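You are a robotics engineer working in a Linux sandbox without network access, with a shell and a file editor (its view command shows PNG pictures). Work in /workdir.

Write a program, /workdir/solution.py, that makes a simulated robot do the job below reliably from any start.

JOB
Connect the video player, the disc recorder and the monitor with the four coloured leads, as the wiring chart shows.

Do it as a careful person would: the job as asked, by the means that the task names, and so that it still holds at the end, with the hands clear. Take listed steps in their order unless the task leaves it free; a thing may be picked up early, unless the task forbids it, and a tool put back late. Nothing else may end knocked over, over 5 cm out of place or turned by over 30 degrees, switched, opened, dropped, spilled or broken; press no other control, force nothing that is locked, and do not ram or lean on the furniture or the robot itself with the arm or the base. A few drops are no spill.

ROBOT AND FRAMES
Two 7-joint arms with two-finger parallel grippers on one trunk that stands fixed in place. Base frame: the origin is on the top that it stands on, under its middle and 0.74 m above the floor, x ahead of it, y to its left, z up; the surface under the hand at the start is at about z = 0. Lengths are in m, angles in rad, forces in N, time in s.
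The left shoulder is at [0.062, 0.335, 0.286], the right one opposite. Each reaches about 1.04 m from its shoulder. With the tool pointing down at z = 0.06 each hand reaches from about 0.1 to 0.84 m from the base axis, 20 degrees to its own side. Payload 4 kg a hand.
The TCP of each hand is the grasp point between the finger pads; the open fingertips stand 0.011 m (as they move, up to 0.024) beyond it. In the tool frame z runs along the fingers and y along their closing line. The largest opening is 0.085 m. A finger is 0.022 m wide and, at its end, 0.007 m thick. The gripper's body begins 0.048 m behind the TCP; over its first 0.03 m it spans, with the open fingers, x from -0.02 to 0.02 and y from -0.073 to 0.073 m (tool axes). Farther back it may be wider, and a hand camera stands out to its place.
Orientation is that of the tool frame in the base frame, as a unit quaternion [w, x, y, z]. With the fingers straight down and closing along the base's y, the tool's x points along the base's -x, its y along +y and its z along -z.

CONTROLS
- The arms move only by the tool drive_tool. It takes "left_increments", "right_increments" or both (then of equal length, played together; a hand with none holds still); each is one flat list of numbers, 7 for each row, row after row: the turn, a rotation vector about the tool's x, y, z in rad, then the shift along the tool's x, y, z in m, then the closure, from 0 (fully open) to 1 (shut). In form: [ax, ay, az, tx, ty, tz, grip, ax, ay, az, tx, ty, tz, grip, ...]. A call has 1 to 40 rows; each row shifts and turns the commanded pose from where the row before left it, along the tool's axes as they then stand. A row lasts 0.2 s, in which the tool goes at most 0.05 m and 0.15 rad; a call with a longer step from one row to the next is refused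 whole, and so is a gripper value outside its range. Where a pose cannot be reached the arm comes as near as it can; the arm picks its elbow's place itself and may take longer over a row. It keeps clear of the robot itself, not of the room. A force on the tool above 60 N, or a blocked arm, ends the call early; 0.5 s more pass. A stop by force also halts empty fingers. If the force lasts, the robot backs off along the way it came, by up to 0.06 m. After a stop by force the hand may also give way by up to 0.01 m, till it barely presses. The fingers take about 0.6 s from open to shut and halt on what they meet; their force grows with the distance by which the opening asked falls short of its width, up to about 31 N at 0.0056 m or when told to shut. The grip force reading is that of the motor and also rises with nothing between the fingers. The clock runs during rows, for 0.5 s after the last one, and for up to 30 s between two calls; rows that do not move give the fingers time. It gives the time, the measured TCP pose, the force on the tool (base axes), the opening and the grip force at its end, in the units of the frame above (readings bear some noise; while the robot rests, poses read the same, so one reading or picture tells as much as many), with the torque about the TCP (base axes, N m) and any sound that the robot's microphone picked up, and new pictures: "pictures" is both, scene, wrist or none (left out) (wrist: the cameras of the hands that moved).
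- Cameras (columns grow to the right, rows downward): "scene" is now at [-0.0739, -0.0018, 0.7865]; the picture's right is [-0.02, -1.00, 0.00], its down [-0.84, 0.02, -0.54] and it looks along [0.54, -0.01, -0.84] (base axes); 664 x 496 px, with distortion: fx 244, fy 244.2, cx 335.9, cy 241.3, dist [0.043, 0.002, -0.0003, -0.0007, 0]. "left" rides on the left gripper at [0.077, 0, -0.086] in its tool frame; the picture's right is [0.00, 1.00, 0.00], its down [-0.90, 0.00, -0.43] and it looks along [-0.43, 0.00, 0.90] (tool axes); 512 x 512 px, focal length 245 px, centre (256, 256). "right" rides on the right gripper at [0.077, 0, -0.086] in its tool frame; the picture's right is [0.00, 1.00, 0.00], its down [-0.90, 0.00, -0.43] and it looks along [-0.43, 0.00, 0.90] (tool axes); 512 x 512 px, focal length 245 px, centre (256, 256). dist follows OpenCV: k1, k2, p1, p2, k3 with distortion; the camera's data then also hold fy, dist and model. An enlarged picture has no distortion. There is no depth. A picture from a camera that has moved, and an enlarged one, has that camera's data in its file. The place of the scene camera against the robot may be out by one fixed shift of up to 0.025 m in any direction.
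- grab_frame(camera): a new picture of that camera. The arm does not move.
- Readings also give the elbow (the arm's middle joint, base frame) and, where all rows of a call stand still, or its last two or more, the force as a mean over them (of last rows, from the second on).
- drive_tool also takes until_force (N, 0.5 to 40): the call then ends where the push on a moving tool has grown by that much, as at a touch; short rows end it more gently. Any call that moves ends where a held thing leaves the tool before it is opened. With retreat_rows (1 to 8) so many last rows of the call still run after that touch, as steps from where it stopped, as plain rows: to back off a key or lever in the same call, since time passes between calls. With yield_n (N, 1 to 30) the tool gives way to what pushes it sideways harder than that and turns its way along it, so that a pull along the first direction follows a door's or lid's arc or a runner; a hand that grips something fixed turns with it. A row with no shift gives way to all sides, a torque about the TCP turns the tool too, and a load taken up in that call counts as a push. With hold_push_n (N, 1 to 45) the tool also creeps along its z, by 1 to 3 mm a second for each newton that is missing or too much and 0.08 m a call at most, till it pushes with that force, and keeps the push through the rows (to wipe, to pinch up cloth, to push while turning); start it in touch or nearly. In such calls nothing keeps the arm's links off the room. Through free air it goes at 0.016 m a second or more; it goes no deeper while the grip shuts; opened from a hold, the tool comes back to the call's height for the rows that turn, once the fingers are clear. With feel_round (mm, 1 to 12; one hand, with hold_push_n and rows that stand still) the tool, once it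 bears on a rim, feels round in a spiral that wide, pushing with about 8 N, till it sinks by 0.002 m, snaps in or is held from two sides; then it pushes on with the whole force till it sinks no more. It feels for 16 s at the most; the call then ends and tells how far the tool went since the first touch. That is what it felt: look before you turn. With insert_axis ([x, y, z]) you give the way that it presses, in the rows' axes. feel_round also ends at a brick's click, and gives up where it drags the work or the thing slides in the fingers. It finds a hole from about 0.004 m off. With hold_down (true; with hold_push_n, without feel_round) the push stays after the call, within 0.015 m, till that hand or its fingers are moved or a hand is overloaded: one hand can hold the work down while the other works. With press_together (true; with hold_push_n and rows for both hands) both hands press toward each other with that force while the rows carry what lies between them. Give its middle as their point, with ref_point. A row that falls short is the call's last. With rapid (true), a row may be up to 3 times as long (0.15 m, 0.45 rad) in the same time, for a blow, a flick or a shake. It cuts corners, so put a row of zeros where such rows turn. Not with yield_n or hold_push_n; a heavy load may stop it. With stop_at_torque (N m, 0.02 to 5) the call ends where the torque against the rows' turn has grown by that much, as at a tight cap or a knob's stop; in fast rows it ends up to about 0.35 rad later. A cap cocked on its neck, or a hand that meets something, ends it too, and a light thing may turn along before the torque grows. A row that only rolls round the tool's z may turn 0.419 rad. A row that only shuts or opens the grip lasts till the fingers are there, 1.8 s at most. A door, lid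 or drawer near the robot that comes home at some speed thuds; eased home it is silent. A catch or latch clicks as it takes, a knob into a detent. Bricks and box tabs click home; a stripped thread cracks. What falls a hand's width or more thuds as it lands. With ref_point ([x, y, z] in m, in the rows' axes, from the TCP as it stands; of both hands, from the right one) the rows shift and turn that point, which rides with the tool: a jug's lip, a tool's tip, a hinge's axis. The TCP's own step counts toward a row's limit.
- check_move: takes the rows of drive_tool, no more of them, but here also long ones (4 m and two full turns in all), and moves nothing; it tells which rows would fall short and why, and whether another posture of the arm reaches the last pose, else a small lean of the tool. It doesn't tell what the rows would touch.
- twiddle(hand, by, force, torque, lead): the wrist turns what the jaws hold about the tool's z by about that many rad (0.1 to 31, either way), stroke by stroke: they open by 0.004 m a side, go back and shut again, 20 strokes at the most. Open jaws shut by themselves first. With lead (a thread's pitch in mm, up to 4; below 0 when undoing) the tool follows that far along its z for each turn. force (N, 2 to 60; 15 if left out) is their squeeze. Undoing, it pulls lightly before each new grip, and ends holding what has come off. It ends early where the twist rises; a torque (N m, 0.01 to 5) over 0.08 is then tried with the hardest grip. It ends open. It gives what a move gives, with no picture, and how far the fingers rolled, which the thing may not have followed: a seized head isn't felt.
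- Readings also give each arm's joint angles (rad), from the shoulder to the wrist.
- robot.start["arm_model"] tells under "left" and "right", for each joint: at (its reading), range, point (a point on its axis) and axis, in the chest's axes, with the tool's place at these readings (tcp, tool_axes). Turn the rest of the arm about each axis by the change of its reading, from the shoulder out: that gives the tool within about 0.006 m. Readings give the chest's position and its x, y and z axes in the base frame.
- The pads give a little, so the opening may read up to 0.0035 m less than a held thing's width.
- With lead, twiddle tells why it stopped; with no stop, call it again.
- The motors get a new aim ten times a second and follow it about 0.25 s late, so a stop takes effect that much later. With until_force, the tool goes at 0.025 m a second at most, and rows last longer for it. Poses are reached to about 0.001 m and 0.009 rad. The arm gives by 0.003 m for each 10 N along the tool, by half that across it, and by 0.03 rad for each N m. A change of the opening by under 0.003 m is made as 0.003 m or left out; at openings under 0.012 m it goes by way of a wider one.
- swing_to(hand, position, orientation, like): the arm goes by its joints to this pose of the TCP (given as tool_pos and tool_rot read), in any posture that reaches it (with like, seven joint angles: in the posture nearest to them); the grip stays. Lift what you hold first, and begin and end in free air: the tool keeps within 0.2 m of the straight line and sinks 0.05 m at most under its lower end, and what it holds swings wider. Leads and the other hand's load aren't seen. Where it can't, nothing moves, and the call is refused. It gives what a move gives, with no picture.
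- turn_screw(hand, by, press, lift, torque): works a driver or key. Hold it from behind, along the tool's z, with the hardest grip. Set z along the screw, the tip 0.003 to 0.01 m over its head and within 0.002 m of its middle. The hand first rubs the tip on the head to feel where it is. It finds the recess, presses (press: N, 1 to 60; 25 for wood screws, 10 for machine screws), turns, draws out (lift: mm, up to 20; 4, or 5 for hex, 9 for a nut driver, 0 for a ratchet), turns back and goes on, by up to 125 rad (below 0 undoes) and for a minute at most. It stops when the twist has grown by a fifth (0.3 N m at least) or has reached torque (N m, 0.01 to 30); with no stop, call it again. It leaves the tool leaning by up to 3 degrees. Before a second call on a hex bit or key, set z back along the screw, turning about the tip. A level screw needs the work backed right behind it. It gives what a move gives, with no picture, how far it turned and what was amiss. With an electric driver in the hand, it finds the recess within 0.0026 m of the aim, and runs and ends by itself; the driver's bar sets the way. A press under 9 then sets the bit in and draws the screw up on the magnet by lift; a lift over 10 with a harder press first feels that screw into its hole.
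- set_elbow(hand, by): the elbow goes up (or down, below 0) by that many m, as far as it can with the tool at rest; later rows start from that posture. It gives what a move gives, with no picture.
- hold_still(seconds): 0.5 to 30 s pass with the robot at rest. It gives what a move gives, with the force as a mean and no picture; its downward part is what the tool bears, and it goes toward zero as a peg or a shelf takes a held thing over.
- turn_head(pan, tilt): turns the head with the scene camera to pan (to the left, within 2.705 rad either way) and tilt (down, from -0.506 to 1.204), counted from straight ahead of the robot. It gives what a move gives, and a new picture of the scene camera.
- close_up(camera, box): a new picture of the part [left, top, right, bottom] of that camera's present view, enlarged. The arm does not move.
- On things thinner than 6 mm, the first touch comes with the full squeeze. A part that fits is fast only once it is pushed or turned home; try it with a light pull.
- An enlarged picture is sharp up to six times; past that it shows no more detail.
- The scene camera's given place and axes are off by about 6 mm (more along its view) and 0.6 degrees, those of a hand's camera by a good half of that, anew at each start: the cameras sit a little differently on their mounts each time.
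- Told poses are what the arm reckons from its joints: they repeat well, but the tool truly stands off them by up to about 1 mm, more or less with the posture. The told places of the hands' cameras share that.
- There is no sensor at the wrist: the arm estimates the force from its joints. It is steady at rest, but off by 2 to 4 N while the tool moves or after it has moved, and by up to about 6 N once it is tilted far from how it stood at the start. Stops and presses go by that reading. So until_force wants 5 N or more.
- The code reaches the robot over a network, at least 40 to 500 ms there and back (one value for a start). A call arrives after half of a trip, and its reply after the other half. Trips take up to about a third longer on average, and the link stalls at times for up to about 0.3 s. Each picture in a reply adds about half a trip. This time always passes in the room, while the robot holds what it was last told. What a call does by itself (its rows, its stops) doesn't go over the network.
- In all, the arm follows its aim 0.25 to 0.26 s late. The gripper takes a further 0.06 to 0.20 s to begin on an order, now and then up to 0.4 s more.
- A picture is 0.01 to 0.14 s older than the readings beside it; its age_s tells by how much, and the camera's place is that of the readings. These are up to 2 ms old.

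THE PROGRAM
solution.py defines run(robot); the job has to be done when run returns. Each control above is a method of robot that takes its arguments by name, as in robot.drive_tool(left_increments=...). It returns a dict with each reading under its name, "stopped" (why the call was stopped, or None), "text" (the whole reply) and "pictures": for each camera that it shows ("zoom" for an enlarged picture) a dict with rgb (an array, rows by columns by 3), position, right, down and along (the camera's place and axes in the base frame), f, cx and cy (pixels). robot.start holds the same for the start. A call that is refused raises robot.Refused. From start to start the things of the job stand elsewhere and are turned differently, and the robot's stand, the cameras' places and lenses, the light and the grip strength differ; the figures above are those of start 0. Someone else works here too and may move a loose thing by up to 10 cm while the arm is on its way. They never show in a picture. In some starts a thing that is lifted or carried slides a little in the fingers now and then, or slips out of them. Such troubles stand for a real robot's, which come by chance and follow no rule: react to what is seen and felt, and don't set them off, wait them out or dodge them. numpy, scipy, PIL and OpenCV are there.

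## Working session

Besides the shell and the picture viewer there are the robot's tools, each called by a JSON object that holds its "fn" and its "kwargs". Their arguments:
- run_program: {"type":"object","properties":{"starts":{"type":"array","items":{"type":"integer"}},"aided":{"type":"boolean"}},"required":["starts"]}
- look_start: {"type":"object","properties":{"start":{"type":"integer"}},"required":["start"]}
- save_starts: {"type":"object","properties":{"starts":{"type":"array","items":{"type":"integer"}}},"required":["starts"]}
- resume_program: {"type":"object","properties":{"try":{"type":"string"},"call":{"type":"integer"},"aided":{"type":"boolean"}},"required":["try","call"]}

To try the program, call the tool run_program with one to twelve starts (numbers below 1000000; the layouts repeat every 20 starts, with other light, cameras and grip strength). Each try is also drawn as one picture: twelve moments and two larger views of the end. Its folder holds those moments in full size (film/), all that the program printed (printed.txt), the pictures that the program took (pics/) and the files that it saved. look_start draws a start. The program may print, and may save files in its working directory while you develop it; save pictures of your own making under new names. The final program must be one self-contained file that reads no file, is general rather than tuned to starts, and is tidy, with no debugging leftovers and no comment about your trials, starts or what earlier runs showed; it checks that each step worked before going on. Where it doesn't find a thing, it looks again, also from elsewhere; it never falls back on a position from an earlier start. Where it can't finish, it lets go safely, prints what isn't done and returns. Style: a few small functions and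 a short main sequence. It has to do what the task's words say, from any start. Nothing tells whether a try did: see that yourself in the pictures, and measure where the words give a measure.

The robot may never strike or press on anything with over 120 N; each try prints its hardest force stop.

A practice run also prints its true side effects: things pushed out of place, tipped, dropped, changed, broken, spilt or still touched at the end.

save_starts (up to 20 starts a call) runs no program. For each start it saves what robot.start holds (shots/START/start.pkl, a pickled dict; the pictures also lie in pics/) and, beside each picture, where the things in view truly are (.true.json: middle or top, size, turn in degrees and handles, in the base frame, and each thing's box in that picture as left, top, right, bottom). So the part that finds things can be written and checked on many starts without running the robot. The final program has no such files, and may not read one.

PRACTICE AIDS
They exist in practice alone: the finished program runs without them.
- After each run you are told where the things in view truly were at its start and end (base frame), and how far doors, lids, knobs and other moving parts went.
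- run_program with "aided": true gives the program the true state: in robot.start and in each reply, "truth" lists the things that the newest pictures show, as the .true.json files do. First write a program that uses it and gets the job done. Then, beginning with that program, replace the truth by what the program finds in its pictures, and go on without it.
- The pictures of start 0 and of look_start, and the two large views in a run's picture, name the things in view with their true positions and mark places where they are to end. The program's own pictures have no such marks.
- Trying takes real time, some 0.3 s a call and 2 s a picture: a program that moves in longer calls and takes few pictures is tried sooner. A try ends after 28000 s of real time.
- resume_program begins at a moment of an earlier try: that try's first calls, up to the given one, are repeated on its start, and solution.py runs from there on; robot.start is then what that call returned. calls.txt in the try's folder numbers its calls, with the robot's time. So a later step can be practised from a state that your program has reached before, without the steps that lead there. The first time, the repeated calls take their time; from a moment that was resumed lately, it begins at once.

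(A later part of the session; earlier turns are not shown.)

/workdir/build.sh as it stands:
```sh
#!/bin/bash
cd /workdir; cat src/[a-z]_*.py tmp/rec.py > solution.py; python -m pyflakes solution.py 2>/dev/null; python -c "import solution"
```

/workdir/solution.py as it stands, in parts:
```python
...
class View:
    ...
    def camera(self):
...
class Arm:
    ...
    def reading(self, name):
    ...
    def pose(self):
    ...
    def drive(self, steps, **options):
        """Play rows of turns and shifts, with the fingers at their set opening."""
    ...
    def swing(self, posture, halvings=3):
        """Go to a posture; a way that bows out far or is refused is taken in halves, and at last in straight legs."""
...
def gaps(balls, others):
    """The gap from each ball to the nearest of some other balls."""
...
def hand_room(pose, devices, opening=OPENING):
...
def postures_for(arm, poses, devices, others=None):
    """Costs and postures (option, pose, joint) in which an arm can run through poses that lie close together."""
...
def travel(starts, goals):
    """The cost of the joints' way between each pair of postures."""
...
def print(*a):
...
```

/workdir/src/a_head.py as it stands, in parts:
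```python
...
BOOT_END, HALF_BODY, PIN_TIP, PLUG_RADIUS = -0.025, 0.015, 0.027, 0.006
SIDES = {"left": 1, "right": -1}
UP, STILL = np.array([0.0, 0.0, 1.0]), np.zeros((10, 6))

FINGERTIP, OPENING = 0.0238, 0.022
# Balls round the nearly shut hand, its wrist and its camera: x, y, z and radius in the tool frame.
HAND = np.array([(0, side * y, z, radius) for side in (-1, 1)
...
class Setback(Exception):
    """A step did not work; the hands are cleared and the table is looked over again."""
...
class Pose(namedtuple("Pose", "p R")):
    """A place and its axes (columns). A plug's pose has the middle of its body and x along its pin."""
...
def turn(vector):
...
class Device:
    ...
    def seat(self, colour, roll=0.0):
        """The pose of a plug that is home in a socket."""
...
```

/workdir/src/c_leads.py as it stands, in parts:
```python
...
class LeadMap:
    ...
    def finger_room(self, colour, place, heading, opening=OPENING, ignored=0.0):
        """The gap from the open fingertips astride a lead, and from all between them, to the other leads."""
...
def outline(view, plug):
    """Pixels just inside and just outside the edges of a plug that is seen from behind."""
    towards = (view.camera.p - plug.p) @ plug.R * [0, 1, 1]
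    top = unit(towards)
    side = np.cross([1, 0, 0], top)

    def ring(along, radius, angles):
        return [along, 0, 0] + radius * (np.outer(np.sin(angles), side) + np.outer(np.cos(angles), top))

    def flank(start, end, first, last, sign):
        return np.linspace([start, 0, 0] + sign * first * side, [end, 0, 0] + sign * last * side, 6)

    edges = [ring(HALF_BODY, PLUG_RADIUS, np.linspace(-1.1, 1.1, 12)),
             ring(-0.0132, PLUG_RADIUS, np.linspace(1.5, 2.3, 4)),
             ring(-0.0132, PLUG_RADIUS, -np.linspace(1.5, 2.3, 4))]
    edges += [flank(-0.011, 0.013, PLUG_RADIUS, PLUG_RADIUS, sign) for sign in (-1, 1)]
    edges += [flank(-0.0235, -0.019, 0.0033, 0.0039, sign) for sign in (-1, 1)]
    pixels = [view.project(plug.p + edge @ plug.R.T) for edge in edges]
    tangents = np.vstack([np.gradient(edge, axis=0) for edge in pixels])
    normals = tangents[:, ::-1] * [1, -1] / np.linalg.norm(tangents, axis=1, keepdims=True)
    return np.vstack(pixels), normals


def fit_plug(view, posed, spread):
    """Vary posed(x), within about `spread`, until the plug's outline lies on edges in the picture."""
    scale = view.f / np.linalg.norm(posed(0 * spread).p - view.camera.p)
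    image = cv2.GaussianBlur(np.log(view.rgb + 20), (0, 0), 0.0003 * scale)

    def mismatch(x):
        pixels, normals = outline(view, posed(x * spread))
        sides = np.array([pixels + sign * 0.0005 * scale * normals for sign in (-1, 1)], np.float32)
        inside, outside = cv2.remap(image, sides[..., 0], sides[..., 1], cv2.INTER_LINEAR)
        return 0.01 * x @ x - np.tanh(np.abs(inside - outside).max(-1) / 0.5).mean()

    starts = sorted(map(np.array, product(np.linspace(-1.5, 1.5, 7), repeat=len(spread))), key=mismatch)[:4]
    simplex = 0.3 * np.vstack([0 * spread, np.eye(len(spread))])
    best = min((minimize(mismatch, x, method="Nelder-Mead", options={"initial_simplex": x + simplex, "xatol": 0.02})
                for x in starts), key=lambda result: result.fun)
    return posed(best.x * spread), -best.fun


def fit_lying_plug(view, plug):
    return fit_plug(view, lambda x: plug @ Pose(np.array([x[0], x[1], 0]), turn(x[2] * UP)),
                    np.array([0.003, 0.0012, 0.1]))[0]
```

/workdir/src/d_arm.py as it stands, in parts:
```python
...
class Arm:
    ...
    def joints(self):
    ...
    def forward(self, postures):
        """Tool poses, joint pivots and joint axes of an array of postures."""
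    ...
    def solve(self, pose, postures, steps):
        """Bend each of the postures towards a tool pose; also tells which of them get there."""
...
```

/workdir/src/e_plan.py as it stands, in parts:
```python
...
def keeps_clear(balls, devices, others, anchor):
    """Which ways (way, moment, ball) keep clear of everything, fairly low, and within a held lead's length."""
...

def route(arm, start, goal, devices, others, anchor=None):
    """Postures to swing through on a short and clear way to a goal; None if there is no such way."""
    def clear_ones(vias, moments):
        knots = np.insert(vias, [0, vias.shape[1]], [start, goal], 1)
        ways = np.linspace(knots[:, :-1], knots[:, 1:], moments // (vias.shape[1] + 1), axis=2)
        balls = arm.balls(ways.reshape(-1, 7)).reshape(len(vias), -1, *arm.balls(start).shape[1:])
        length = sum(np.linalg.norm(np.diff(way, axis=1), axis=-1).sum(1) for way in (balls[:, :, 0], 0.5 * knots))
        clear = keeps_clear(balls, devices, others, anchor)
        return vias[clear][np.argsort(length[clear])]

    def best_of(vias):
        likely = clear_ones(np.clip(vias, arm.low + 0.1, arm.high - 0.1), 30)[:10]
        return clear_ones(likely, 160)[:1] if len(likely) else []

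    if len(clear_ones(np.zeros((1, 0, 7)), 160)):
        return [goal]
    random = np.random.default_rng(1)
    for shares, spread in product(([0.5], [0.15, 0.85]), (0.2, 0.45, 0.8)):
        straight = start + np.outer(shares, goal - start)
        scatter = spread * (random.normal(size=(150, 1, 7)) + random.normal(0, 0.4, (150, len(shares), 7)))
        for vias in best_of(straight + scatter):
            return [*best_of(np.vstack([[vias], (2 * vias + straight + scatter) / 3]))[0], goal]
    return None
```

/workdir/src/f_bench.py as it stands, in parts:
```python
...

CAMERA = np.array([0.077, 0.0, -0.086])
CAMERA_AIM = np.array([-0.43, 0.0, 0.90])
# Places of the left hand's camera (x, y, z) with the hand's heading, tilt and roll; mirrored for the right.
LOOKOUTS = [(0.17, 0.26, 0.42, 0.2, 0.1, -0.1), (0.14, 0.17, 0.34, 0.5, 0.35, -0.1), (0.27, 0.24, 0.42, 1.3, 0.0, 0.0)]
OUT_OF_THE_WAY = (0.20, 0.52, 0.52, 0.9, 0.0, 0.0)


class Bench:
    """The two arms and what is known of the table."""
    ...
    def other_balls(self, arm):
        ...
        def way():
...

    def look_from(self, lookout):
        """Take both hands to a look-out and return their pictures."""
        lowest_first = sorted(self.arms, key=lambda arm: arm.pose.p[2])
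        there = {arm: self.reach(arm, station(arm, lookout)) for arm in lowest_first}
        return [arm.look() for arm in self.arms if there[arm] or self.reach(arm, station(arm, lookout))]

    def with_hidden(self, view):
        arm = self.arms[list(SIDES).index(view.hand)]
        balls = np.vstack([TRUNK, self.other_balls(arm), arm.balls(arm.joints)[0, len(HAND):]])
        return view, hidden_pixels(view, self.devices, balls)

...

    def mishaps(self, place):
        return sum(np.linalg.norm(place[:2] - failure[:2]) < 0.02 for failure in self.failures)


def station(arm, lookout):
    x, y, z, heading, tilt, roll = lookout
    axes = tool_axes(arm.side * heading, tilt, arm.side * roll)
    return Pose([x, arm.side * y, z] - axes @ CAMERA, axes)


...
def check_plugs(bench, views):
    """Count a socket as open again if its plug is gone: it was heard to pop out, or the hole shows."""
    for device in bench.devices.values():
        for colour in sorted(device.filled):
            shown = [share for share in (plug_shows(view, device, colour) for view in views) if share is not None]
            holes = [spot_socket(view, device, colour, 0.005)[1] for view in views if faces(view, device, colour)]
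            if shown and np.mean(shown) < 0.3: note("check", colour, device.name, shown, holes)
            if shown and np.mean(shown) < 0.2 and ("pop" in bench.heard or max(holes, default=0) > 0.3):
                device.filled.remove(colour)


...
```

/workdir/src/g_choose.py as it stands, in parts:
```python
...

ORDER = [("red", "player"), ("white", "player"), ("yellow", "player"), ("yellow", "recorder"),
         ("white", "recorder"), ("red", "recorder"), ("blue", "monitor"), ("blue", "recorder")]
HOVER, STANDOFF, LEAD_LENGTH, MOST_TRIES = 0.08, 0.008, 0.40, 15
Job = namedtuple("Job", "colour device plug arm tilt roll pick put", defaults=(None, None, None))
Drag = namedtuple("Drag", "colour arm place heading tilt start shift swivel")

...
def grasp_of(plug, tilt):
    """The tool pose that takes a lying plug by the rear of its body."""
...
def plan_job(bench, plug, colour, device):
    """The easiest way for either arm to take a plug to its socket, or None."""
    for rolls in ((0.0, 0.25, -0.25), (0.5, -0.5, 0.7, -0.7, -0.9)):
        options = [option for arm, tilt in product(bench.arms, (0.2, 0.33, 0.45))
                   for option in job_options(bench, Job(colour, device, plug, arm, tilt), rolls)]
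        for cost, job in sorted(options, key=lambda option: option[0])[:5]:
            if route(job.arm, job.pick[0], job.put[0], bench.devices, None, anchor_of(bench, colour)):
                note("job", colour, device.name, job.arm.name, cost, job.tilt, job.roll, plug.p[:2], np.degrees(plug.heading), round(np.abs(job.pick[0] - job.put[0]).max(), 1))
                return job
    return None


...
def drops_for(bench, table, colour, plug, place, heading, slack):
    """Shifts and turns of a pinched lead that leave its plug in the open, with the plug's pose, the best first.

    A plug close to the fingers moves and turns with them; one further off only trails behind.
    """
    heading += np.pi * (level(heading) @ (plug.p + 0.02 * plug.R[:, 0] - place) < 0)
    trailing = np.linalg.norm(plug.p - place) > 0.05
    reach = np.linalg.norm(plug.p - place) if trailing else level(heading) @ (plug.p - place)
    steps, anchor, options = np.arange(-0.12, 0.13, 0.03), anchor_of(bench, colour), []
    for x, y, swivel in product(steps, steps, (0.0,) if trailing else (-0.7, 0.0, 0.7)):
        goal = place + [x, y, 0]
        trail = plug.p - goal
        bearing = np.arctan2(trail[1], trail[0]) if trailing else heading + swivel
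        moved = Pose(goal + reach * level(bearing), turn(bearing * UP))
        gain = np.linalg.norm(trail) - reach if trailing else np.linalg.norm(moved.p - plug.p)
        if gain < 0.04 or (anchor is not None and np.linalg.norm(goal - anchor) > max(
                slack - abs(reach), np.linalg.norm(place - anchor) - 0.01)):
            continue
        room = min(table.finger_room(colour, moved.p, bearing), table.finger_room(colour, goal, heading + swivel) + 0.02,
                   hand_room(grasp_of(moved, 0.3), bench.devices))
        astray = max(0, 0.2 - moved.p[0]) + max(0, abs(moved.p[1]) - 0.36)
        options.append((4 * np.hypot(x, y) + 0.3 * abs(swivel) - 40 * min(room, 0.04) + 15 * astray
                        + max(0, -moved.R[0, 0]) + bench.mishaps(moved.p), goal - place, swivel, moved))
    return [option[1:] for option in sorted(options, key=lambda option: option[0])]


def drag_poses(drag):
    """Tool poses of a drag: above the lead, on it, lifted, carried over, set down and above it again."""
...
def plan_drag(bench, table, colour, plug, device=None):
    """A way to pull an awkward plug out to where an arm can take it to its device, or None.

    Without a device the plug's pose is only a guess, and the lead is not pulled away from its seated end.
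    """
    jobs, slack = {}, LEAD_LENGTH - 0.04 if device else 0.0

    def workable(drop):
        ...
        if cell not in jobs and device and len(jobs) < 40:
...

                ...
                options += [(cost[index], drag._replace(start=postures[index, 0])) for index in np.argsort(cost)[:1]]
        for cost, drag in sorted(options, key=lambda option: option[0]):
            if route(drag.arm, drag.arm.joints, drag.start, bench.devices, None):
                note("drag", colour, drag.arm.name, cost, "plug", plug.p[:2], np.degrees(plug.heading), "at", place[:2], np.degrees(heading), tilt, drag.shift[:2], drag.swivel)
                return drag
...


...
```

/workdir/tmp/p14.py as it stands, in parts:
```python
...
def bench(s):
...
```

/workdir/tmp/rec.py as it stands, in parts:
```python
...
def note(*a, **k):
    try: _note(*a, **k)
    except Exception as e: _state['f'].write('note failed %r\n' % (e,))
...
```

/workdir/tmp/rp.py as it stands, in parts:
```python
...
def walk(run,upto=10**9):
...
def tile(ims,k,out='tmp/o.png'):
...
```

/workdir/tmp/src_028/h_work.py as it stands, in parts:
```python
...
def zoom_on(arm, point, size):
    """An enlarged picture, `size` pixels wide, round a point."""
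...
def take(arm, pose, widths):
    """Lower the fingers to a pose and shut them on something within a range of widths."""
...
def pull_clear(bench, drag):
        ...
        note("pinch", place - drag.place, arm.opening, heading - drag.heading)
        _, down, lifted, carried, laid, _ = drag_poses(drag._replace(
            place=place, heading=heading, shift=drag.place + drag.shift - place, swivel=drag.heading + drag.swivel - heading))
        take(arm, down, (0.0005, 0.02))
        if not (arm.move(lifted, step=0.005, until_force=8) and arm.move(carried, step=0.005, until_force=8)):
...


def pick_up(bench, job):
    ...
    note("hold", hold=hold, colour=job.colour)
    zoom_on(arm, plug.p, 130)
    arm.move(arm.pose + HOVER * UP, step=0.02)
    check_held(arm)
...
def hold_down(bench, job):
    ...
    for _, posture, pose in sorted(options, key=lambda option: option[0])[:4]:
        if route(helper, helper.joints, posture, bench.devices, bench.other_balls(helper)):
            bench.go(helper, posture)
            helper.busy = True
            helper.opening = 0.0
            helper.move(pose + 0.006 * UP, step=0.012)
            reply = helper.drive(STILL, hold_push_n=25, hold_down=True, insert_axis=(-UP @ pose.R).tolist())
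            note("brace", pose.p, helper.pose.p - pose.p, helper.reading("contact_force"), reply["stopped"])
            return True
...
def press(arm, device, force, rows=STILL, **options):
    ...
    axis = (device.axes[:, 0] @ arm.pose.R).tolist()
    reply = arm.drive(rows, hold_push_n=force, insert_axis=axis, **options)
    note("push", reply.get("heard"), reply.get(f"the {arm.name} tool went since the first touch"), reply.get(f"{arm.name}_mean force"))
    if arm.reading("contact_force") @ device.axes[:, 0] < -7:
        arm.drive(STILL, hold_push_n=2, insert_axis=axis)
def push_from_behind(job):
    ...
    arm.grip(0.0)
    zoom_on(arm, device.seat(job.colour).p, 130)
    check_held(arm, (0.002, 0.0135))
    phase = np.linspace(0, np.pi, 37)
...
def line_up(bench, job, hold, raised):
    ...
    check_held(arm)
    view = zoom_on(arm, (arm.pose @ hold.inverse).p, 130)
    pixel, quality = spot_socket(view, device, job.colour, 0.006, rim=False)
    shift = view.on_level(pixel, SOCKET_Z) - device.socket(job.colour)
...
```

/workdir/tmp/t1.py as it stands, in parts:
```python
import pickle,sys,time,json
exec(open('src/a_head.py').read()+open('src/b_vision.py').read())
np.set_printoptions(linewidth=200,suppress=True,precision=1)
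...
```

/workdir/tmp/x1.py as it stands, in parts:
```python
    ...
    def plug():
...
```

```bash
cd /workdir && python - <<'E'
p='src/e_plan.py'; s=open(p).read()
i=s.index('def route(')
s=s[:i]+'''def detours(arm, start, goal):
    """Ever bolder batches of postures to pass through: near the tool's straight way and near that of the joints."""
    random = np.random.default_rng(1)
    places, axes = arm.forward(np.array([start, goal]))[0]
    twist = Rotation.from_matrix(axes[1] @ axes[0].T).as_rotvec()
    for spread, shares in product((0.2, 0.45, 0.8), (np.array([[0.5]]), np.array([[0.2], [0.8]]))):
        vias = start + shares * (goal - start) + random.normal(0, spread, (120, 1, 7))
        aims = places[0] + shares * (places[1] - places[0]) + random.normal(0.05 * UP, spread / 5, (120, 1, 3))
        aims = Pose(aims.reshape(-1, 3), np.tile(turn(shares * twist) @ axes[0], (120, 1, 1)))
        guided = arm.solve(aims, vias.reshape(-1, 7), 8)[0].reshape(vias.shape)
        yield np.clip(np.vstack([guided, vias]), arm.low + 0.1, arm.high - 0.1)


def route(arm, start, goal, devices, others, anchor=None):
    """Postures to swing through on a short and clear way to a goal; None if there is no such way."""
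    def clear_ones(vias, moments):
        knots = np.insert(vias, [0, vias.shape[1]], [start, goal], 1)
        ways = np.linspace(knots[:, :-1], knots[:, 1:], moments // (vias.shape[1] + 1), axis=2)
        balls = arm.balls(ways.reshape(-1, 7)).reshape(len(vias), -1, *arm.balls(start).shape[1:])
        length = sum(np.linalg.norm(np.diff(way, axis=1), axis=-1).sum(1) for way in (balls[:, :, 0], 0.3 * knots))
        clear = keeps_clear(balls, devices, others, anchor)
        return vias[clear][np.argsort(length[clear])]

    if len(clear_ones(np.zeros((1, 0, 7)), 150)):
        return [goal]
    for vias in detours(arm, start, goal):
        likely = clear_ones(vias, 30)[:10]
        for best in clear_ones(likely, 150) if len(likely) else ():
            return [*best, goal]
    return None

'''
open(p,'w').write(s)
E
python tmp/e12.py 028_start53 028_start55 028_start49 2>&1 | awk '{$1="";print}' | sed 's/new //; s/old /| /' | tail -70
```

```text
 9 l 2 (2, [0.12, 0.16]) | (2, [0.22, 0.2]) 0.3s
 23 r 2 (2, [0.79, 0.34]) | (2, [1.03, 0.44]) 0.2s
 35 l 1 (2, [0.64, 0.43]) | (2, [0.63, 0.43]) 0.3s
 46 r 2 (2, [0.54, 0.34]) | (2, [0.6, 0.35]) 0.2s
 52 r 2 (2, [0.63, 0.37]) | (2, [0.73, 0.42]) 0.3s
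 79 l 2 (2, [0.58, 0.43]) | (2, [0.69, 0.45]) 0.3s
 91 r 2 (2, [0.46, 0.34]) | (2, [0.53, 0.34]) 0.3s
 104 r 2 (2, [0.27, 0.12]) | (2, [0.31, 0.14]) 0.3s
 118 r 2 (2, [0.39, 0.34]) | (2, [0.4, 0.34]) 0.3s
 123 r 2 (2, [0.27, 0.34]) | (2, [0.33, 0.34]) 0.3s
 144 r 2 (2, [0.32, 0.34]) | (2, [0.33, 0.34]) 0.4s
 159 r 1 (2, [0.6, 0.43]) | (2, [0.63, 0.44]) 0.3s
 170 l 2 (2, [0.5, 0.34]) | (2, [0.52, 0.34]) 0.3s
 185 r 1 (2, [0.55, 0.43]) | (2, [0.59, 0.44]) 0.3s
 196 l 2 (2, [0.55, 0.35]) | (2, [0.56, 0.35]) 0.3s
 229 r 2 (2, [0.42, 0.34]) | (2, [0.46, 0.34]) 0.4s
 240 r 2 (2, [0.49, 0.34]) | (2, [0.57, 0.34]) 0.3s
 260 l 5 (3, [1.26, 0.53]) | (2, [2.6, 1.13]) 0.6s
 274 l 4 (2, [1.08, 0.35]) | (2, [1.74, 0.9]) 0.4s
 282 l 4 (2, [1.2, 0.5]) | (2, [1.3, 0.55]) 0.3s
 292 l 2 (2, [0.08, 0.11]) | (2, [0.75, 0.44]) 0.3s
 316 l 3 (2, [0.09, 0.11]) | (2, [0.78, 0.46]) 0.4s
 322 l 3 (2, [0.97, 0.35]) | (2, [1.09, 0.46]) 0.3s
 337 l 4 (2, [1.36, 0.52]) | (2, [1.36, 0.52]) 0.3s
 347 l 4 (2, [0.1, 0.13]) | (2, [1.16, 0.66]) 0.3s
 365 l 2 (2, [0.74, 0.43]) | (2, [0.79, 0.43]) 0.3s
 372 l 3 (2, [0.82, 0.34]) | (2, [1.23, 0.62]) 0.3s
 390 l 4 (2, [1.27, 0.44]) | (2, [1.36, 0.53]) 0.3s
 423 l 2 (2, [0.1, 0.15]) | (2, [0.57, 0.33]) 0.4s
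 451 r 2 (2, [0.52, 0.43]) | (2, [0.58, 0.43]) 0.3s
 490 l 2 (2, [0.65, 0.33]) | (2, [0.65, 0.33]) 0.3s
 507 l 2 (2, [0.61, 0.34]) | (2, [0.65, 0.36]) 0.4s
 42 r 2 (2, [0.51, 0.36]) | (2, [0.6, 0.43]) 0.2s
 54 l 2 (2, [0.38, 0.34]) | (2, [0.4, 0.34]) 0.3s
 68 r 2 (2, [0.52, 0.35]) | (2, [0.58, 0.39]) 0.3s
 104 r 2 (2, [0.35, 0.34]) | (2, [0.4, 0.34]) 0.3s
 153 r 2 (2, [0.32, 0.34]) | (2, [0.36, 0.34]) 0.4s
 185 l 2 (2, [0.51, 0.34]) | (2, [0.53, 0.34]) 0.4s
 230 r 6 (3, [1.1, 0.34]) | None 1.2s
 246 r 3 (2, [0.2, 0.11]) | (2, [0.28, 0.13]) 0.3s
 20 r 2 (2, [0.3, 0.34]) | (2, [0.42, 0.34]) 0.2s
 25 r 2 (2, [0.77, 0.35]) | (2, [0.81, 0.37]) 0.3s
 50 l 2 (2, [0.52, 0.35]) | (2, [0.52, 0.35]) 0.3s
 62 r 2 (2, [0.49, 0.34]) | (2, [0.51, 0.34]) 0.2s
 76 r 2 (2, [0.15, 0.12]) | (2, [0.22, 0.15]) 0.3s
 105 r 2 (2, [0.47, 0.37]) | (2, [0.57, 0.43]) 0.3s
 118 r 3 (3, [0.89, 0.42]) | (2, [0.91, 0.53]) 0.5s
 134 l 2 (2, [0.57, 0.44]) | (2, [0.57, 0.44]) 0.3s
 146 r 2 (2, [0.62, 0.35]) | (2, [0.61, 0.35]) 0.3s
 173 r 2 (2, [0.53, 0.34]) | (2, [0.53, 0.34]) 0.3s
 246 l 2 (2, [0.5, 0.34]) | (2, [0.5, 0.34]) 0.4s
 273 r 2 (2, [0.67, 0.35]) | (2, [0.7, 0.36]) 0.4s
 314 l 2 (2, [0.5, 0.37]) | (2, [0.58, 0.42]) 0.4s
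 326 r 2 (2, [0.29, 0.29]) | (2, [0.36, 0.29]) 0.4s
```

```bash
cd /workdir && bash build.sh && python tmp/pics.py 028_start53 294 299 302 306 358 361; (python tmp/sim.py 13 0 3 15 > tmp/sim_a.txt 2>&1 &) ; python tmp/sim.py 9 11 19 4 > tmp/sim_b.txt 2>&1; sleep 20; cat tmp/sim_a.txt tmp/sim_b.txt | cut -c1-150
```

```text
13 [True, True, True, True, True, True, True, True] [ 1.15 -0.48  0.48  2.04  0.23  1.39  2.21]
    red player [0.12 0.22 0.01] 101 right 0.33 0.0 carry 1.0 brace True [True, True] swing 24s cpu 1.0 3.1
    white player [0.24 0.28 0.01] 94 right 0.45 0.25 carry 0.9 brace True [True, True] swing 33s cpu 0.9 3.6
    yellow player [0.29 0.28 0.01] 92 NONE [np.float64(-0.019), np.float64(-0.018)]
    yellow recorder [ 0.31 -0.17  0.01] -89 NONE [np.float64(-0.012), np.float64(-0.011)]
    white recorder [ 0.27 -0.16  0.01] -87 right 0.2 -0.25 carry 0.7 brace True [True, True] swing 19s cpu 1.1 2.7
    red recorder [ 0.19 -0.22  0.01] -82 left 0.33 0.0 carry 1.0 brace True [True, True] swing 29s cpu 0.8 3.1
0 [True, True, True, True, True, True, True, True] [ 1.15 -0.48  0.48  2.04  0.23  1.39  2.21]
    red player [0.37 0.2  0.01] 74 left 0.2 0.0 carry 0.8 brace True [True, True] swing 23s cpu 1.1 3.5
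    white player [0.43 0.15 0.01] 108 NONE [np.float64(-0.025), np.float64(-0.028)]
    yellow player [0.38 0.35 0.01] 95 left 0.2 0.25 carry 0.6 brace True [True, True] swing 22s cpu 1.1 3.4
    yellow recorder [ 0.43 -0.09  0.01] -79 NONE [np.float64(-0.011), np.float64(-0.008)]
    white recorder [ 0.36 -0.26  0.01] -89 right 0.2 0.0 carry 0.7 brace True [True, True] swing 23s cpu 1.1 3.9
    red recorder [ 0.41 -0.24  0.01] -79 right 0.33 0.0 carry 0.6 brace True [True, True] swing 20s cpu 0.8 2.4
    blue monitor [ 0.26 -0.35  0.01] -85 left 0.45 0.0 carry 1.0 brace True [True, True] swing 29s cpu 0.5 3.0
    blue recorder [0.21 0.1  0.01] 97 right 0.2 0.0 carry 0.8 brace True [True, True] swing 23s cpu 1.2 2.7
3 [True, True, True, True, True, True, True, True] [ 1.15 -0.48  0.48  2.04  0.23  1.39  2.21]
    red player [0.21 0.36 0.01] 100 right 0.45 0.0 carry 1.4 brace True [True, True] swing 35s cpu 0.6 2.7
    white player [0.25 0.27 0.01] 98 right 0.2 0.25 carry 1.3 brace True [True, True] swing 33s cpu 0.9 3.0
    yellow player [0.4  0.46 0.01] 86 NONE [np.float64(-0.009), np.float64(-0.007)]
    yellow recorder [0.36 0.01 0.01] -95 left 0.2 -0.25 carry 1.0 brace True [True, True] swing 38s cpu 1.1 3.0
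    white recorder [ 0.3  -0.17  0.01] -83 left 0.45 0.0 carry 1.1 brace True [True, True] swing 32s cpu 1.3 3.9
    red recorder [ 0.28 -0.08  0.01] -82 left 0.2 0.0 carry 0.8 brace True [True, True] swing 29s cpu 1.1 3.5
    blue monitor [ 0.18 -0.22  0.01] -91 left 0.45 0.0 carry 0.9 brace True [True, True] swing 39s cpu 0.6 2.4
    blue recorder [0.18 0.23 0.01] 90 right 0.33 0.0 carry 0.9 brace True [True, True] swing 25s cpu 0.8 3.2
15 [True, True, True, True, True, True, True, True] [ 1.15 -0.48  0.48  2.04  0.23  1.39  2.21]
    red player [0.28 0.12 0.01] 77 left 0.2 0.0 carry 0.9 brace True [True, True] swing 22s cpu 1.1 3.4
    white player [0.35 0.24 0.01] 87 left 0.2 0.0 carry 0.8 brace True [True, True] swing 21s cpu 1.1 2.6
    yellow player [0.39 0.15 0.01] 80 left 0.2 0.0 carry 0.8 brace True [True, True] swing 22s cpu 1.0 2.6
    yellow recorder [ 0.31 -0.29  0.01] -107 right 0.33 0.0 carry 0.7 brace True [True, True] swing 21s cpu 1.0 2.5
    white recorder [ 0.29 -0.21  0.01] -103 right 0.33 0.0 carry 0.8 brace True [True, True] swing 23s cpu 1.1 2.7
    red recorder [ 0.18 -0.31  0.01] -114 left 0.45 -0.25 carry 1.3 brace True [True, True] swing 33s cpu 0.7 2.3
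    blue monitor [ 0.2  -0.39  0.01] -102 NONE [np.float64(0.029), np.float64(0.028)]
    blue recorder [0.21 0.05 0.01] 75 right 0.2 0.0 carry 0.5 brace True [True, True] swing 21s cpu 1.1 2.7
9 [True, True, True, True, True, True, True, True] [ 1.15 -0.48  0.48  2.04  0.23  1.39  2.21]
    red player [0.21 0.27 0.01] 84 right 0.45 0.0 carry 0.9 brace True [True, True] swing 30s cpu 0.9 3.4
    white player [0.29 0.43 0.01] 90 right 0.45 0.25 carry 1.6 brace True [True, True] swing 35s cpu 0.6 2.6
    yellow player [0.39 0.41 0.01] 85 NONE [np.float64(-0.022), np.float64(-0.021)]
    yellow recorder [ 0.34 -0.03  0.01] -96 right 0.2 0.0 carry 0.9 brace True [True, True] swing 29s cpu 1.2 3.1
    white recorder [ 0.29 -0.01  0.01] -91 right 0.2 0.0 carry 1.0 brace True [True, True] swing 25s cpu 1.1 3.7
    red recorder [ 0.12 -0.17  0.01] -102 left 0.2 0.0 carry 0.9 brace True [True, True] swing 25s cpu 1.0 3.5
    blue monitor [ 0.18 -0.05  0.01] -82 right 0.45 -0.25 carry 0.8 brace True [True, True] swing 24s cpu 0.4 1.9
    blue recorder [0.15 0.4  0.01] 95 NONE [np.float64(-0.02), np.float64(-0.026)]
11 [True, True, True, True, True, True, True, True] [ 1.15 -0.48  0.48  2.04  0.23  1.39  2.21]
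    red player [0.3  0.37 0.01] 88 right 0.45 0.25 carry 1.3 brace True [True, True] swing 32s cpu 0.8 2.4
    white player [0.36 0.26 0.01] 83 left 0.2 0.25 carry 0.6 brace True [True, True] swing 23s cpu 1.1 3.4
    yellow player [0.4  0.32 0.01] 91 NONE [np.float64(-0.026), np.float64(-0.025)]
    yellow recorder [ 0.41 -0.12  0.01] -90 NONE [np.float64(-0.014), np.float64(-0.015)]
    white recorder [ 0.3  -0.18  0.01] -99 right 0.2 0.0 carry 0.9 brace True [True, True] swing 24s cpu 1.1 3.6
    red recorder [ 0.27 -0.07  0.01] -97 right 0.2 0.0 carry 1.1 brace True [True, True] swing 26s cpu 1.1 3.6
    blue monitor [ 0.28 -0.3   0.01] -87 left 0.45 0.0 carry 0.8 brace True [True, True] swing 25s cpu 0.3 1.9
    blue recorder [0.25 0.15 0.01] 94 left 0.2 0.0 carry 1.0 brace True [True, True] swing 30s cpu 1.1 3.1
19 [True, True, True, True, True, True, True, True] [ 1.15 -0.48  0.48  2.04  0.23  1.39  2.21]
    red player [0.23 0.22 0.01] 94 left 0.45 0.25 carry 0.9 brace True [True, True] swing 25s cpu 1.1 3.3
    white player [0.36 0.44 0.01] 88 left 0.2 0.25 carry 0.4 brace True [True, True] swing 22s cpu 1.0 3.3
    yellow player [0.41 0.35 0.01] 88 NONE [np.float64(-0.003), np.float64(-0.002)]
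    yellow recorder [ 0.39 -0.1   0.01] -93 right 0.2 0.0 carry 0.9 brace True [True, True] swing 24s cpu 1.1 3.8
    white recorder [ 0.34 -0.01  0.01] -93 right 0.2 0.0 carry 1.0 brace True [True, True] swing 26s cpu 1.1 3.8
    red recorder [ 0.26 -0.23  0.01] -88 right 0.45 0.0 carry 0.7 brace True [True, True] swing 25s cpu 1.1 3.8
    blue monitor [ 0.34 -0.25  0.01] -87 right 0.45 -0.25 carry 0.6 brace True [True, True] swing 20s cpu 0.4 1.9
    blue recorder [0.31 0.19 0.01] 95 left 0.2 0.0 carry 0.9 brace True [True, True] swing 24s cpu 1.1 3.4
4 [True, True, True, True, True, True, True, True] [ 1.15 -0.48  0.48  2.04  0.23  1.39  2.21]
    red player [0.26 0.22 0.01] 93 left 0.33 0.25 carry 0.8 brace True [True, True] swing 21s cpu 1.1 2.7
    white player [0.23 0.3  0.01] 94 right 0.45 0.25 carry 1.3 brace True [True, True] swing 33s cpu 0.8 2.9
    yellow player [0.27 0.33 0.01] 105 right 0.45 0.25 carry 1.5 brace True [True, True] swing 35s cpu 1.0 2.8
    yellow recorder [ 0.39 -0.1   0.01] -76 NONE [np.float64(-0.017), np.float64(-0.014)]
    white recorder [ 0.26 -0.15  0.01] -88 right 0.2 0.0 carry 0.9 brace True [True, True] swing 22s cpu 1.1 3.5
    red recorder [ 0.28 -0.22  0.01] -89 right 0.33 0.0 carry 0.7 brace True [True, True] swing 20s cpu 1.1 2.6
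    blue monitor [ 0.17 -0.17  0.01] -94 left 0.45 0.0 carry 0.8 brace True [True, True] swing 26s cpu 0.4 2.3
    blue recorder [0.19 0.27 0.01] 88 right 0.2 0.0 carry 0.9 brace True [True, True] swing 29s cpu 0.7 3.2
```

View /workdir/tmp/o.png

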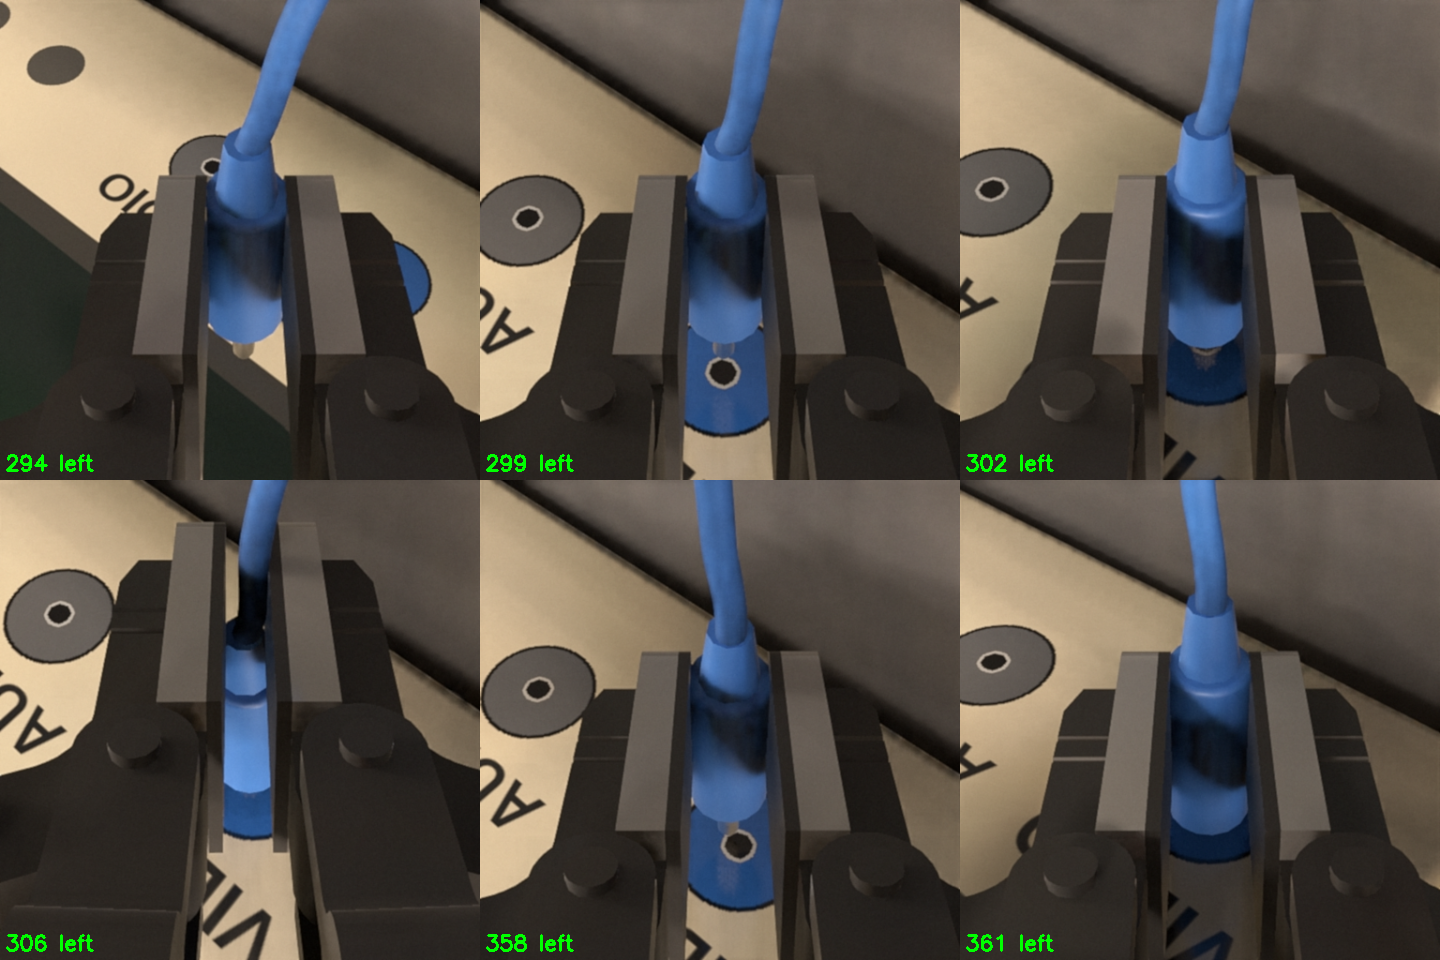

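```bash
cd /workdir && python - <<'E'
def sub(p,a,b,n=1):
    s=open(p).read(); assert s.count(a)>=1,(p,a); s=s.replace(a,b) if n==0 else s.replace(a,b,n); open(p,'w').write(s)
# ---- head
sub('src/a_head.py','''SIDES = {"left": 1, "right": -1}
UP, STILL = np.array([0.0, 0.0, 1.0]), np.zeros((10, 6))

FINGERTIP, OPENING = 0.0238, 0.022
''','''LEAD_LENGTH = 0.40
# The sockets, in the order that is preferred when several plugs are equally easy to take.
ORDER = [("red", "player"), ("white", "player"), ("yellow", "player"), ("yellow", "recorder"),
         ("white", "recorder"), ("red", "recorder"), ("blue", "monitor"), ("blue", "recorder")]
MOST_TRIES = 15

SIDES = {"left": 1, "right": -1}
UP, STILL = np.array([0.0, 0.0, 1.0]), np.zeros((10, 6))
FINGERTIP, OPENING, HOVER, STANDOFF = 0.0238, 0.022, 0.08, 0.008
# A hand's camera and its line of sight, in the tool frame.
CAMERA, CAMERA_AIM = np.array([0.077, 0.0, -0.086]), np.array([-0.43, 0.0, 0.90])
# Places of the left hand's camera (x, y, z) with the hand's heading, tilt and roll; mirrored for the right.
LOOKOUTS = [(0.17, 0.26, 0.42, 0.2, 0.1, -0.1), (0.14, 0.17, 0.34, 0.5, 0.35, -0.1), (0.27, 0.24, 0.42, 1.3, 0.0, 0.0)]
OUT_OF_THE_WAY = (0.20, 0.52, 0.52, 0.9, 0.0, 0.0)
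''')
sub('src/f_bench.py','''CAMERA = np.array([0.077, 0.0, -0.086])
CAMERA_AIM = np.array([-0.43, 0.0, 0.90])
# Places of the left hand's camera (x, y, z) with the hand's heading, tilt and roll; mirrored for the right.
LOOKOUTS = [(0.17, 0.26, 0.42, 0.2, 0.1, -0.1), (0.14, 0.17, 0.34, 0.5, 0.35, -0.1), (0.27, 0.24, 0.42, 1.3, 0.0, 0.0)]
OUT_OF_THE_WAY = (0.20, 0.52, 0.52, 0.9, 0.0, 0.0)


''','')
sub('src/g_choose.py','''ORDER = [("red", "player"), ("white", "player"), ("yellow", "player"), ("yellow", "recorder"),
         ("white", "recorder"), ("red", "recorder"), ("blue", "monitor"), ("blue", "recorder")]
HOVER, STANDOFF, LEAD_LENGTH, MOST_TRIES = 0.08, 0.008, 0.40, 15
Job =''','''# A job takes a plug to its socket; `pick` and `put` are the arm's postures at its two ends.
Job =''')
sub('src/g_choose.py','''Drag = namedtuple''','''# A drag pinches a lead at a place and carries it by a shift and a swivel, from the posture `start`.
Drag = namedtuple''')
# ---- leads
s=open('src/c_leads.py').read(); i=s.index('def fit_plug(')
s=s[:i]+'''def fit_plug(view, plug):
    """Shift and turn a lying plug a little, until its outline lies on edges in the picture."""
    scale = view.f / np.linalg.norm(plug.p - view.camera.p)
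    image = cv2.GaussianBlur(np.log(view.rgb + 20), (0, 0), 0.0003 * scale)

    def varied(x):
        return plug @ Pose(x * [0.003, 0.0012, 0], turn(0.1 * x[2] * UP))

    def mismatch(x):
        pixels, normals = outline(view, varied(x))
        sides = np.array([pixels + sign * 0.0005 * scale * normals for sign in (-1, 1)], np.float32)
        inside, outside = cv2.remap(image, sides[..., 0], sides[..., 1], cv2.INTER_LINEAR)
        return 0.01 * x @ x - np.tanh(np.abs(inside - outside).max(-1) / 0.5).mean()

    starts = sorted(map(np.array, product(np.linspace(-1.5, 1.5, 7), repeat=3)), key=mismatch)[:4]
    simplex = 0.3 * np.eye(4, 3, -1)
    fits = [minimize(mismatch, x, method="Nelder-Mead", options={"initial_simplex": x + simplex, "xatol": 0.02})
            for x in starts]
    return varied(min(fits, key=lambda fit: fit.fun).x)


'''
open('src/c_leads.py','w').write(s)
sub('src/h_work.py','fit_lying_plug(','fit_plug(')
sub('src/c_leads.py','"""Pixels just inside and just outside the edges of a plug that is seen from behind."""','"""Pixels on the edges of a plug that is seen from behind, and the edges\' normals."""')
# ---- bench
s=open('src/f_bench.py').read(); i=s.index('    def go('); j=s.index('    def look_from(')
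s=s[:i]+'''    def way(self, arm, posture, anchor=None):
        return route(arm, arm.joints, posture, self.devices, self.other_balls(arm), anchor)

    def go(self, arm, posture, anchor=None):
        """Swing an arm to a posture; the other arm makes way if it has to."""
        other, way = self.other(arm), self.way(arm, posture, anchor)
        if not other.busy and (not way or gaps(arm.balls(posture), self.other_balls(arm)).min() < 0.06):
            self.reach(other, station(other, OUT_OF_THE_WAY))
            way = self.way(arm, posture, anchor)
        if not way:
            raise Setback(f"the {arm.name} arm has no clear way")
        for leg in way:
            arm.swing(leg)

    def reach(self, arm, pose):
        """Swing an arm to a tool pose; tells whether that was possible as things stand."""
        if np.linalg.norm(arm.pose.p - pose.p) < 0.01 and np.allclose(arm.pose.R, pose.R, atol=0.05):
            return True
        cost, postures = postures_for(arm, [pose], self.devices, self.other_balls(arm))
        easiest = postures[np.argsort(cost + travel([arm.joints], postures[:, 0])[0])[:3], 0]
        way = next(filter(None, (self.way(arm, posture) for posture in easiest)), [])
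        try:
            for leg in way:
                arm.swing(leg)
        except Setback:
            return False
        return bool(way)

'''+s[j:]
open('src/f_bench.py','w').write(s)
sub('src/f_bench.py','''    def with_hidden(self, view):
''','''    def with_hidden(self, view):
        """A picture that has just been taken, together with its pixels that do not show the table."""
''')
sub('src/f_bench.py','''    def mishaps(self, place):
''','''    def mishaps(self, place):
        """How often something has gone wrong at a place."""
''')
sub('src/f_bench.py','''def station(arm, lookout):
''','''def station(arm, lookout):
    """The tool pose of a look-out."""
''')
sub('src/f_bench.py','''            if shown and np.mean(shown) < 0.3: note("check", colour, device.name, shown, holes)
''','''            note("check", colour, device.name, shown, holes) if shown and np.mean(shown) < 0.3 else 0
''')
sub('src/h_work.py','if route(helper, helper.joints, posture, bench.devices, bench.other_balls(helper)):','if bench.way(helper, posture):')
# ---- choose
sub('src/g_choose.py','for cost, job in sorted(options','for _, job in sorted(options')
sub('src/g_choose.py','job.arm.name, cost, job.tilt','job.arm.name, _, job.tilt')
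sub('src/g_choose.py','for cost, drag in sorted(options','for _, drag in sorted(options')
sub('src/g_choose.py','drag.arm.name, cost, "plug"','drag.arm.name, _, "plug"')
sub('src/g_choose.py','''        room = min(table.finger_room(colour, moved.p, bearing), table.finger_room(colour, goal, heading + swivel) + 0.02,
                   hand_room(grasp_of(moved, 0.3), bench.devices))
''','''        room = min(table.finger_room(colour, moved.p, bearing), hand_room(grasp_of(moved, 0.3), bench.devices),
                   table.finger_room(colour, goal, heading + swivel) + 0.02)
''')
# ---- work
sub('src/h_work.py','''        _, down, lifted, carried, laid, _ = drag_poses(drag._replace(
            place=place, heading=heading, shift=drag.place + drag.shift - place, swivel=drag.heading + drag.swivel - heading))
''','''        shift, swivel = drag.place + drag.shift - place, drag.heading + drag.swivel - heading
        _, down, lifted, carried, laid, _ = drag_poses(
            drag._replace(place=place, heading=heading, shift=shift, swivel=swivel))
''')
sub('src/h_work.py','''    zoom_on(arm, plug.p, 130)
''','''    note("zoom", zoom_on(arm, plug.p, 130) and "") 
''')
sub('src/h_work.py','''    zoom_on(arm, device.seat(job.colour).p, 130)
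''','''    note("zoom", zoom_on(arm, device.seat(job.colour).p, 130) and "")
''')
sub('src/h_work.py','''        zoom_on(arm, (arm.pose @ hold.inverse).p, 130)
''','''        note("zoom", zoom_on(arm, (arm.pose @ hold.inverse).p, 130) and "")
''',0)
sub('src/h_work.py','''            helper.busy = True
            helper.opening = 0.0
''','''            helper.opening, helper.busy = 0.0, True
''')
sub('src/h_work.py','''            reply = helper.drive(STILL, hold_push_n=25''','''            helper.drive(STILL, hold_push_n=25''')
sub('src/h_work.py',''', helper.reading("contact_force"), reply["stopped"])''',''', helper.reading("contact_force"), helper.readings["stopped"])''')
sub('src/h_work.py','''    reply = arm.drive(rows, hold_push_n=force, insert_axis=axis, **options)
    note("push", reply.get("heard"), reply.get(f"the {arm.name} tool went since the first touch"), reply.get(f"{arm.name}_mean force"))
''','''    arm.readings.update({"heard": None, f"the {arm.name} tool went since the first touch": None}); note("x")
    arm.drive(rows, hold_push_n=force, insert_axis=axis, **options)
    note("push", arm.readings.get("heard"), arm.readings.get(f"the {arm.name} tool went since the first touch"), arm.readings.get(f"{arm.name}_mean force"))
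''')
E
cat > build.sh <<'E'
#!/bin/bash
# build.sh [final]: the logging build, or the clean one (every line with a note is left out)
cd /workdir
if [ "$1" = final ]; then
  python - <<'P'
import glob,re
parts=[''.join(l for l in open(f) if 'note(' not in l).strip('\n') for f in sorted(glob.glob('src/[a-z]_*.py'))]
open('solution.py','w').write('\n\n\n'.join(parts)+'\n')
P
else cat src/[a-z]_*.py tmp/rec.py > solution.py; fi
python -m pyflakes solution.py 2>/dev/null; python -c "import solution"
E
sed -i 's/^    try: _note(\*a, \*\*k)/    if a[0] in ("x", "zoom"): return\n    try: _note(*a, **k)/' tmp/rec.py
bash build.sh final; wc -l solution.py; awk 'length>120{print FILENAME": "FNR": "length}' solution.py; python -m pyflakes --version; python -m pycodestyle --version; sed -n '/def run(robot)/,$p' solution.py; sed -n '/^def hold_down/,/^def line_up/p' solution.py
```

```text
1286 solution.py
def run(robot):
    bench = Bench(robot)
    for arm in bench.arms:
        arm.grip(OPENING)
    if not find_devices(bench):
        print("Not done: the three devices cannot be made out, so no lead is connected.")
        return
    connect_all(bench)
    for colour, device in bench.open_sockets():
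        print(f"Not done: the {colour} plug is not in the {device.name}.")
def hold_down(bench, job):
    """Press the other hand's shut fingers on top of the device, as nearly in line with the socket as they can."""
    helper, device = bench.other(job.arm), job.device
    others = np.vstack([*job.arm.balls(job.put), bench.other_balls(helper)])
    options = []
    for depth, aside, lean, heading in product((0.06, 0.13), (0.0, 0.06), (0.0, 0.4, 0.7), (0.7, 1.8, -1.2)):
        edge = device.size[1] / 2 - 0.03
        across = np.clip(device.sockets[job.colour] + helper.side * aside, -edge, edge)
        point = device.point([depth, across, device.size[2] + 0.011 * np.sin(lean)])
        pose = fingertips_at(point, turn([-helper.side * lean, 0, 0]) @ tool_axes(helper.side * heading, 0.0))
        cost, postures = postures_for(helper, [pose + 0.05 * UP, pose], bench.devices, others)
        cost += travel([helper.joints], postures[:, 0])[0] + 10 * abs(across - device.sockets[job.colour]) + lean
        options += [(cost[index], postures[index, 0], pose) for index in np.argsort(cost)[:1]]
    for _, posture, pose in sorted(options, key=lambda option: option[0])[:4]:
        if bench.way(helper, posture):
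            bench.go(helper, posture)
            helper.opening, helper.busy = 0.0, True
            helper.move(pose + 0.006 * UP, step=0.012)
            helper.drive(STILL, hold_push_n=25, hold_down=True, insert_axis=(-UP @ pose.R).tolist())
            return True
    return False


def press(arm, device, force, rows=STILL, **options):
    """Push the held plug straight into a device's front, and ease off again."""
    axis = (device.axes[:, 0] @ arm.pose.R).tolist()
    arm.drive(rows, hold_push_n=force, insert_axis=axis, **options)
    if arm.reading("contact_force") @ device.axes[:, 0] < -7:
        arm.drive(STILL, hold_push_n=2, insert_axis=axis)


def push_from_behind(job):
    """Drive home a plug that binds half way in: take it by the boot, where it cannot slide, and rock it."""
    arm, device, axes = job.arm, job.device, tool_axes(0.0, job.tilt)
    front_corner = np.array([BOOT_END - 0.001, 0.0, -0.002])
    arm.grip(OPENING)
    arm.move(device.seat(job.colour, job.roll) @ fingertips_at(front_corner + 0.011 * axes[:, 0], axes), step=0.008)
    arm.grip(0.0)
    check_held(arm, (0.002, 0.0135))
    phase = np.linspace(0, np.pi, 37)
    spiral = np.sin(phase)[:, None] * (np.outer(np.cos(6 * phase), device.axes[:, 1]) + np.outer(np.sin(6 * phase), UP))
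    for force, sway in ((24, 0.04), (28, 0.06)):
        if "snap" not in arm.heard:
            press(arm, device, force, np.pad(sway * np.diff(spiral, axis=0) @ arm.pose.R, ((0, 0), (0, 3))),
                  ref_point=((device.socket(job.colour) - arm.pose.p) @ arm.pose.R).tolist())
def line_up(bench, job, hold, raised):
python3.13: No module named pyflakes
python3.13: No module named pycodestyle
```

```bash
cd /workdir && grep -h "brace" runs/02[78]*/notes.txt | awk '{print}' | python -c "
import sys,re,numpy as np
F=[];n=0
for l in sys.stdin:
    if 'no brace' in l: n+=1; continue
    g=re.findall(r'\[([^\]]*)\]',l); F.append([float(x) for x in g[1].split()+g[2].split()])
F=np.array(F); print(n,len(F)); print(np.percentile(F,[0,1,5,50,95,100],axis=0).round(4))
"; grep -c "no brace" runs/02[78]*/notes.txt | grep -v ":0"; cat > tmp/lint.py <<'E'
import ast,builtins,sys,re
src=open('solution.py').read(); t=ast.parse(src)
loads=[n.id for n in ast.walk(t) if isinstance(n,ast.Name) and isinstance(n.ctx,ast.Load)]+[n.attr for n in ast.walk(t) if isinstance(n,ast.Attribute) and isinstance(n.ctx,ast.Load)]
top=set()
for n in t.body:
    if isinstance(n,(ast.FunctionDef,ast.ClassDef)): top.add(n.name)
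    elif isinstance(n,(ast.Import,ast.ImportFrom)): top|={a.asname or a.name for a in n.names}
    elif isinstance(n,ast.Assign): top|={m.id for x in n.targets for m in ast.walk(x) if isinstance(m,ast.Name)}
print('unused top',top-set(loads))
for c in ast.walk(t):
    if isinstance(c,ast.ClassDef): print(c.name,'unused methods',[f.name for f in c.body if isinstance(f,ast.FunctionDef) and f.name not in loads and not f.name.startswith('__')])
fs=[f for n in t.body for f in ([n] if isinstance(n,ast.FunctionDef) else n.body if isinstance(n,ast.ClassDef) else []) if isinstance(f,ast.FunctionDef)]
for f in fs:
    st={n.id for n in ast.walk(f) if isinstance(n,ast.Name) and isinstance(n.ctx,ast.Store)}|{a.arg for a in ast.walk(f) if isinstance(a,ast.arg)}|{g.name for g in ast.walk(f) if isinstance(g,ast.FunctionDef) and g is not f}|{h.name for h in ast.walk(f) if isinstance(h,ast.ExceptHandler) and h.name}
    ld={n.id for n in ast.walk(f) if isinstance(n,ast.Name) and isinstance(n.ctx,ast.Load)}
    if st-ld-{'_','self'}: print(f.name,'unused',st-ld-{'_','self'})
    if ld-st-top-set(dir(builtins)): print(f.name,'UNDEFINED',ld-st-top-set(dir(builtins)))
print(len(fs),'functions; longest',sorted([(f.end_lineno-f.lineno+1,f.name) for f in fs])[-6:]); print('no doc',[f.name for f in fs if not ast.get_docstring(f) and f.end_lineno-f.lineno>3])
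E
python tmp/lint.py
```

```text
0 227
[[-1.200e-03 -1.100e-03 -5.460e-02 -1.200e+01 -1.100e+01  7.000e-01]
 [-1.100e-03 -9.000e-04 -5.280e-02 -1.174e+01 -1.074e+01  1.156e+00]
 [-8.000e-04 -6.000e-04 -1.600e-03 -1.100e+01 -9.900e+00  2.330e+01]
 [ 0.000e+00  1.000e-04 -1.000e-04 -7.500e+00  1.400e+00  2.500e+01]
 [ 6.000e-04  8.000e-04  8.000e-04 -3.090e+00  8.200e+00  2.600e+01]
 [ 1.300e-03  1.400e-03  1.600e-03  9.000e-01  9.800e+00  2.600e+01]]
unused top {'run'}
Setback unused methods []
Pose unused methods []
Device unused methods []
View unused methods []
LeadMap unused methods []
Arm unused methods []
Bench unused methods []
116 functions; longest [(21, 'likeness'), (21, 'outline'), (23, 'pull_clear'), (24, 'drops_for'), (25, 'plan_drag'), (28, 'spot_socket')]
no doc ['__init__', '__init__', '__init__', 'call', '__init__', 'run']
```

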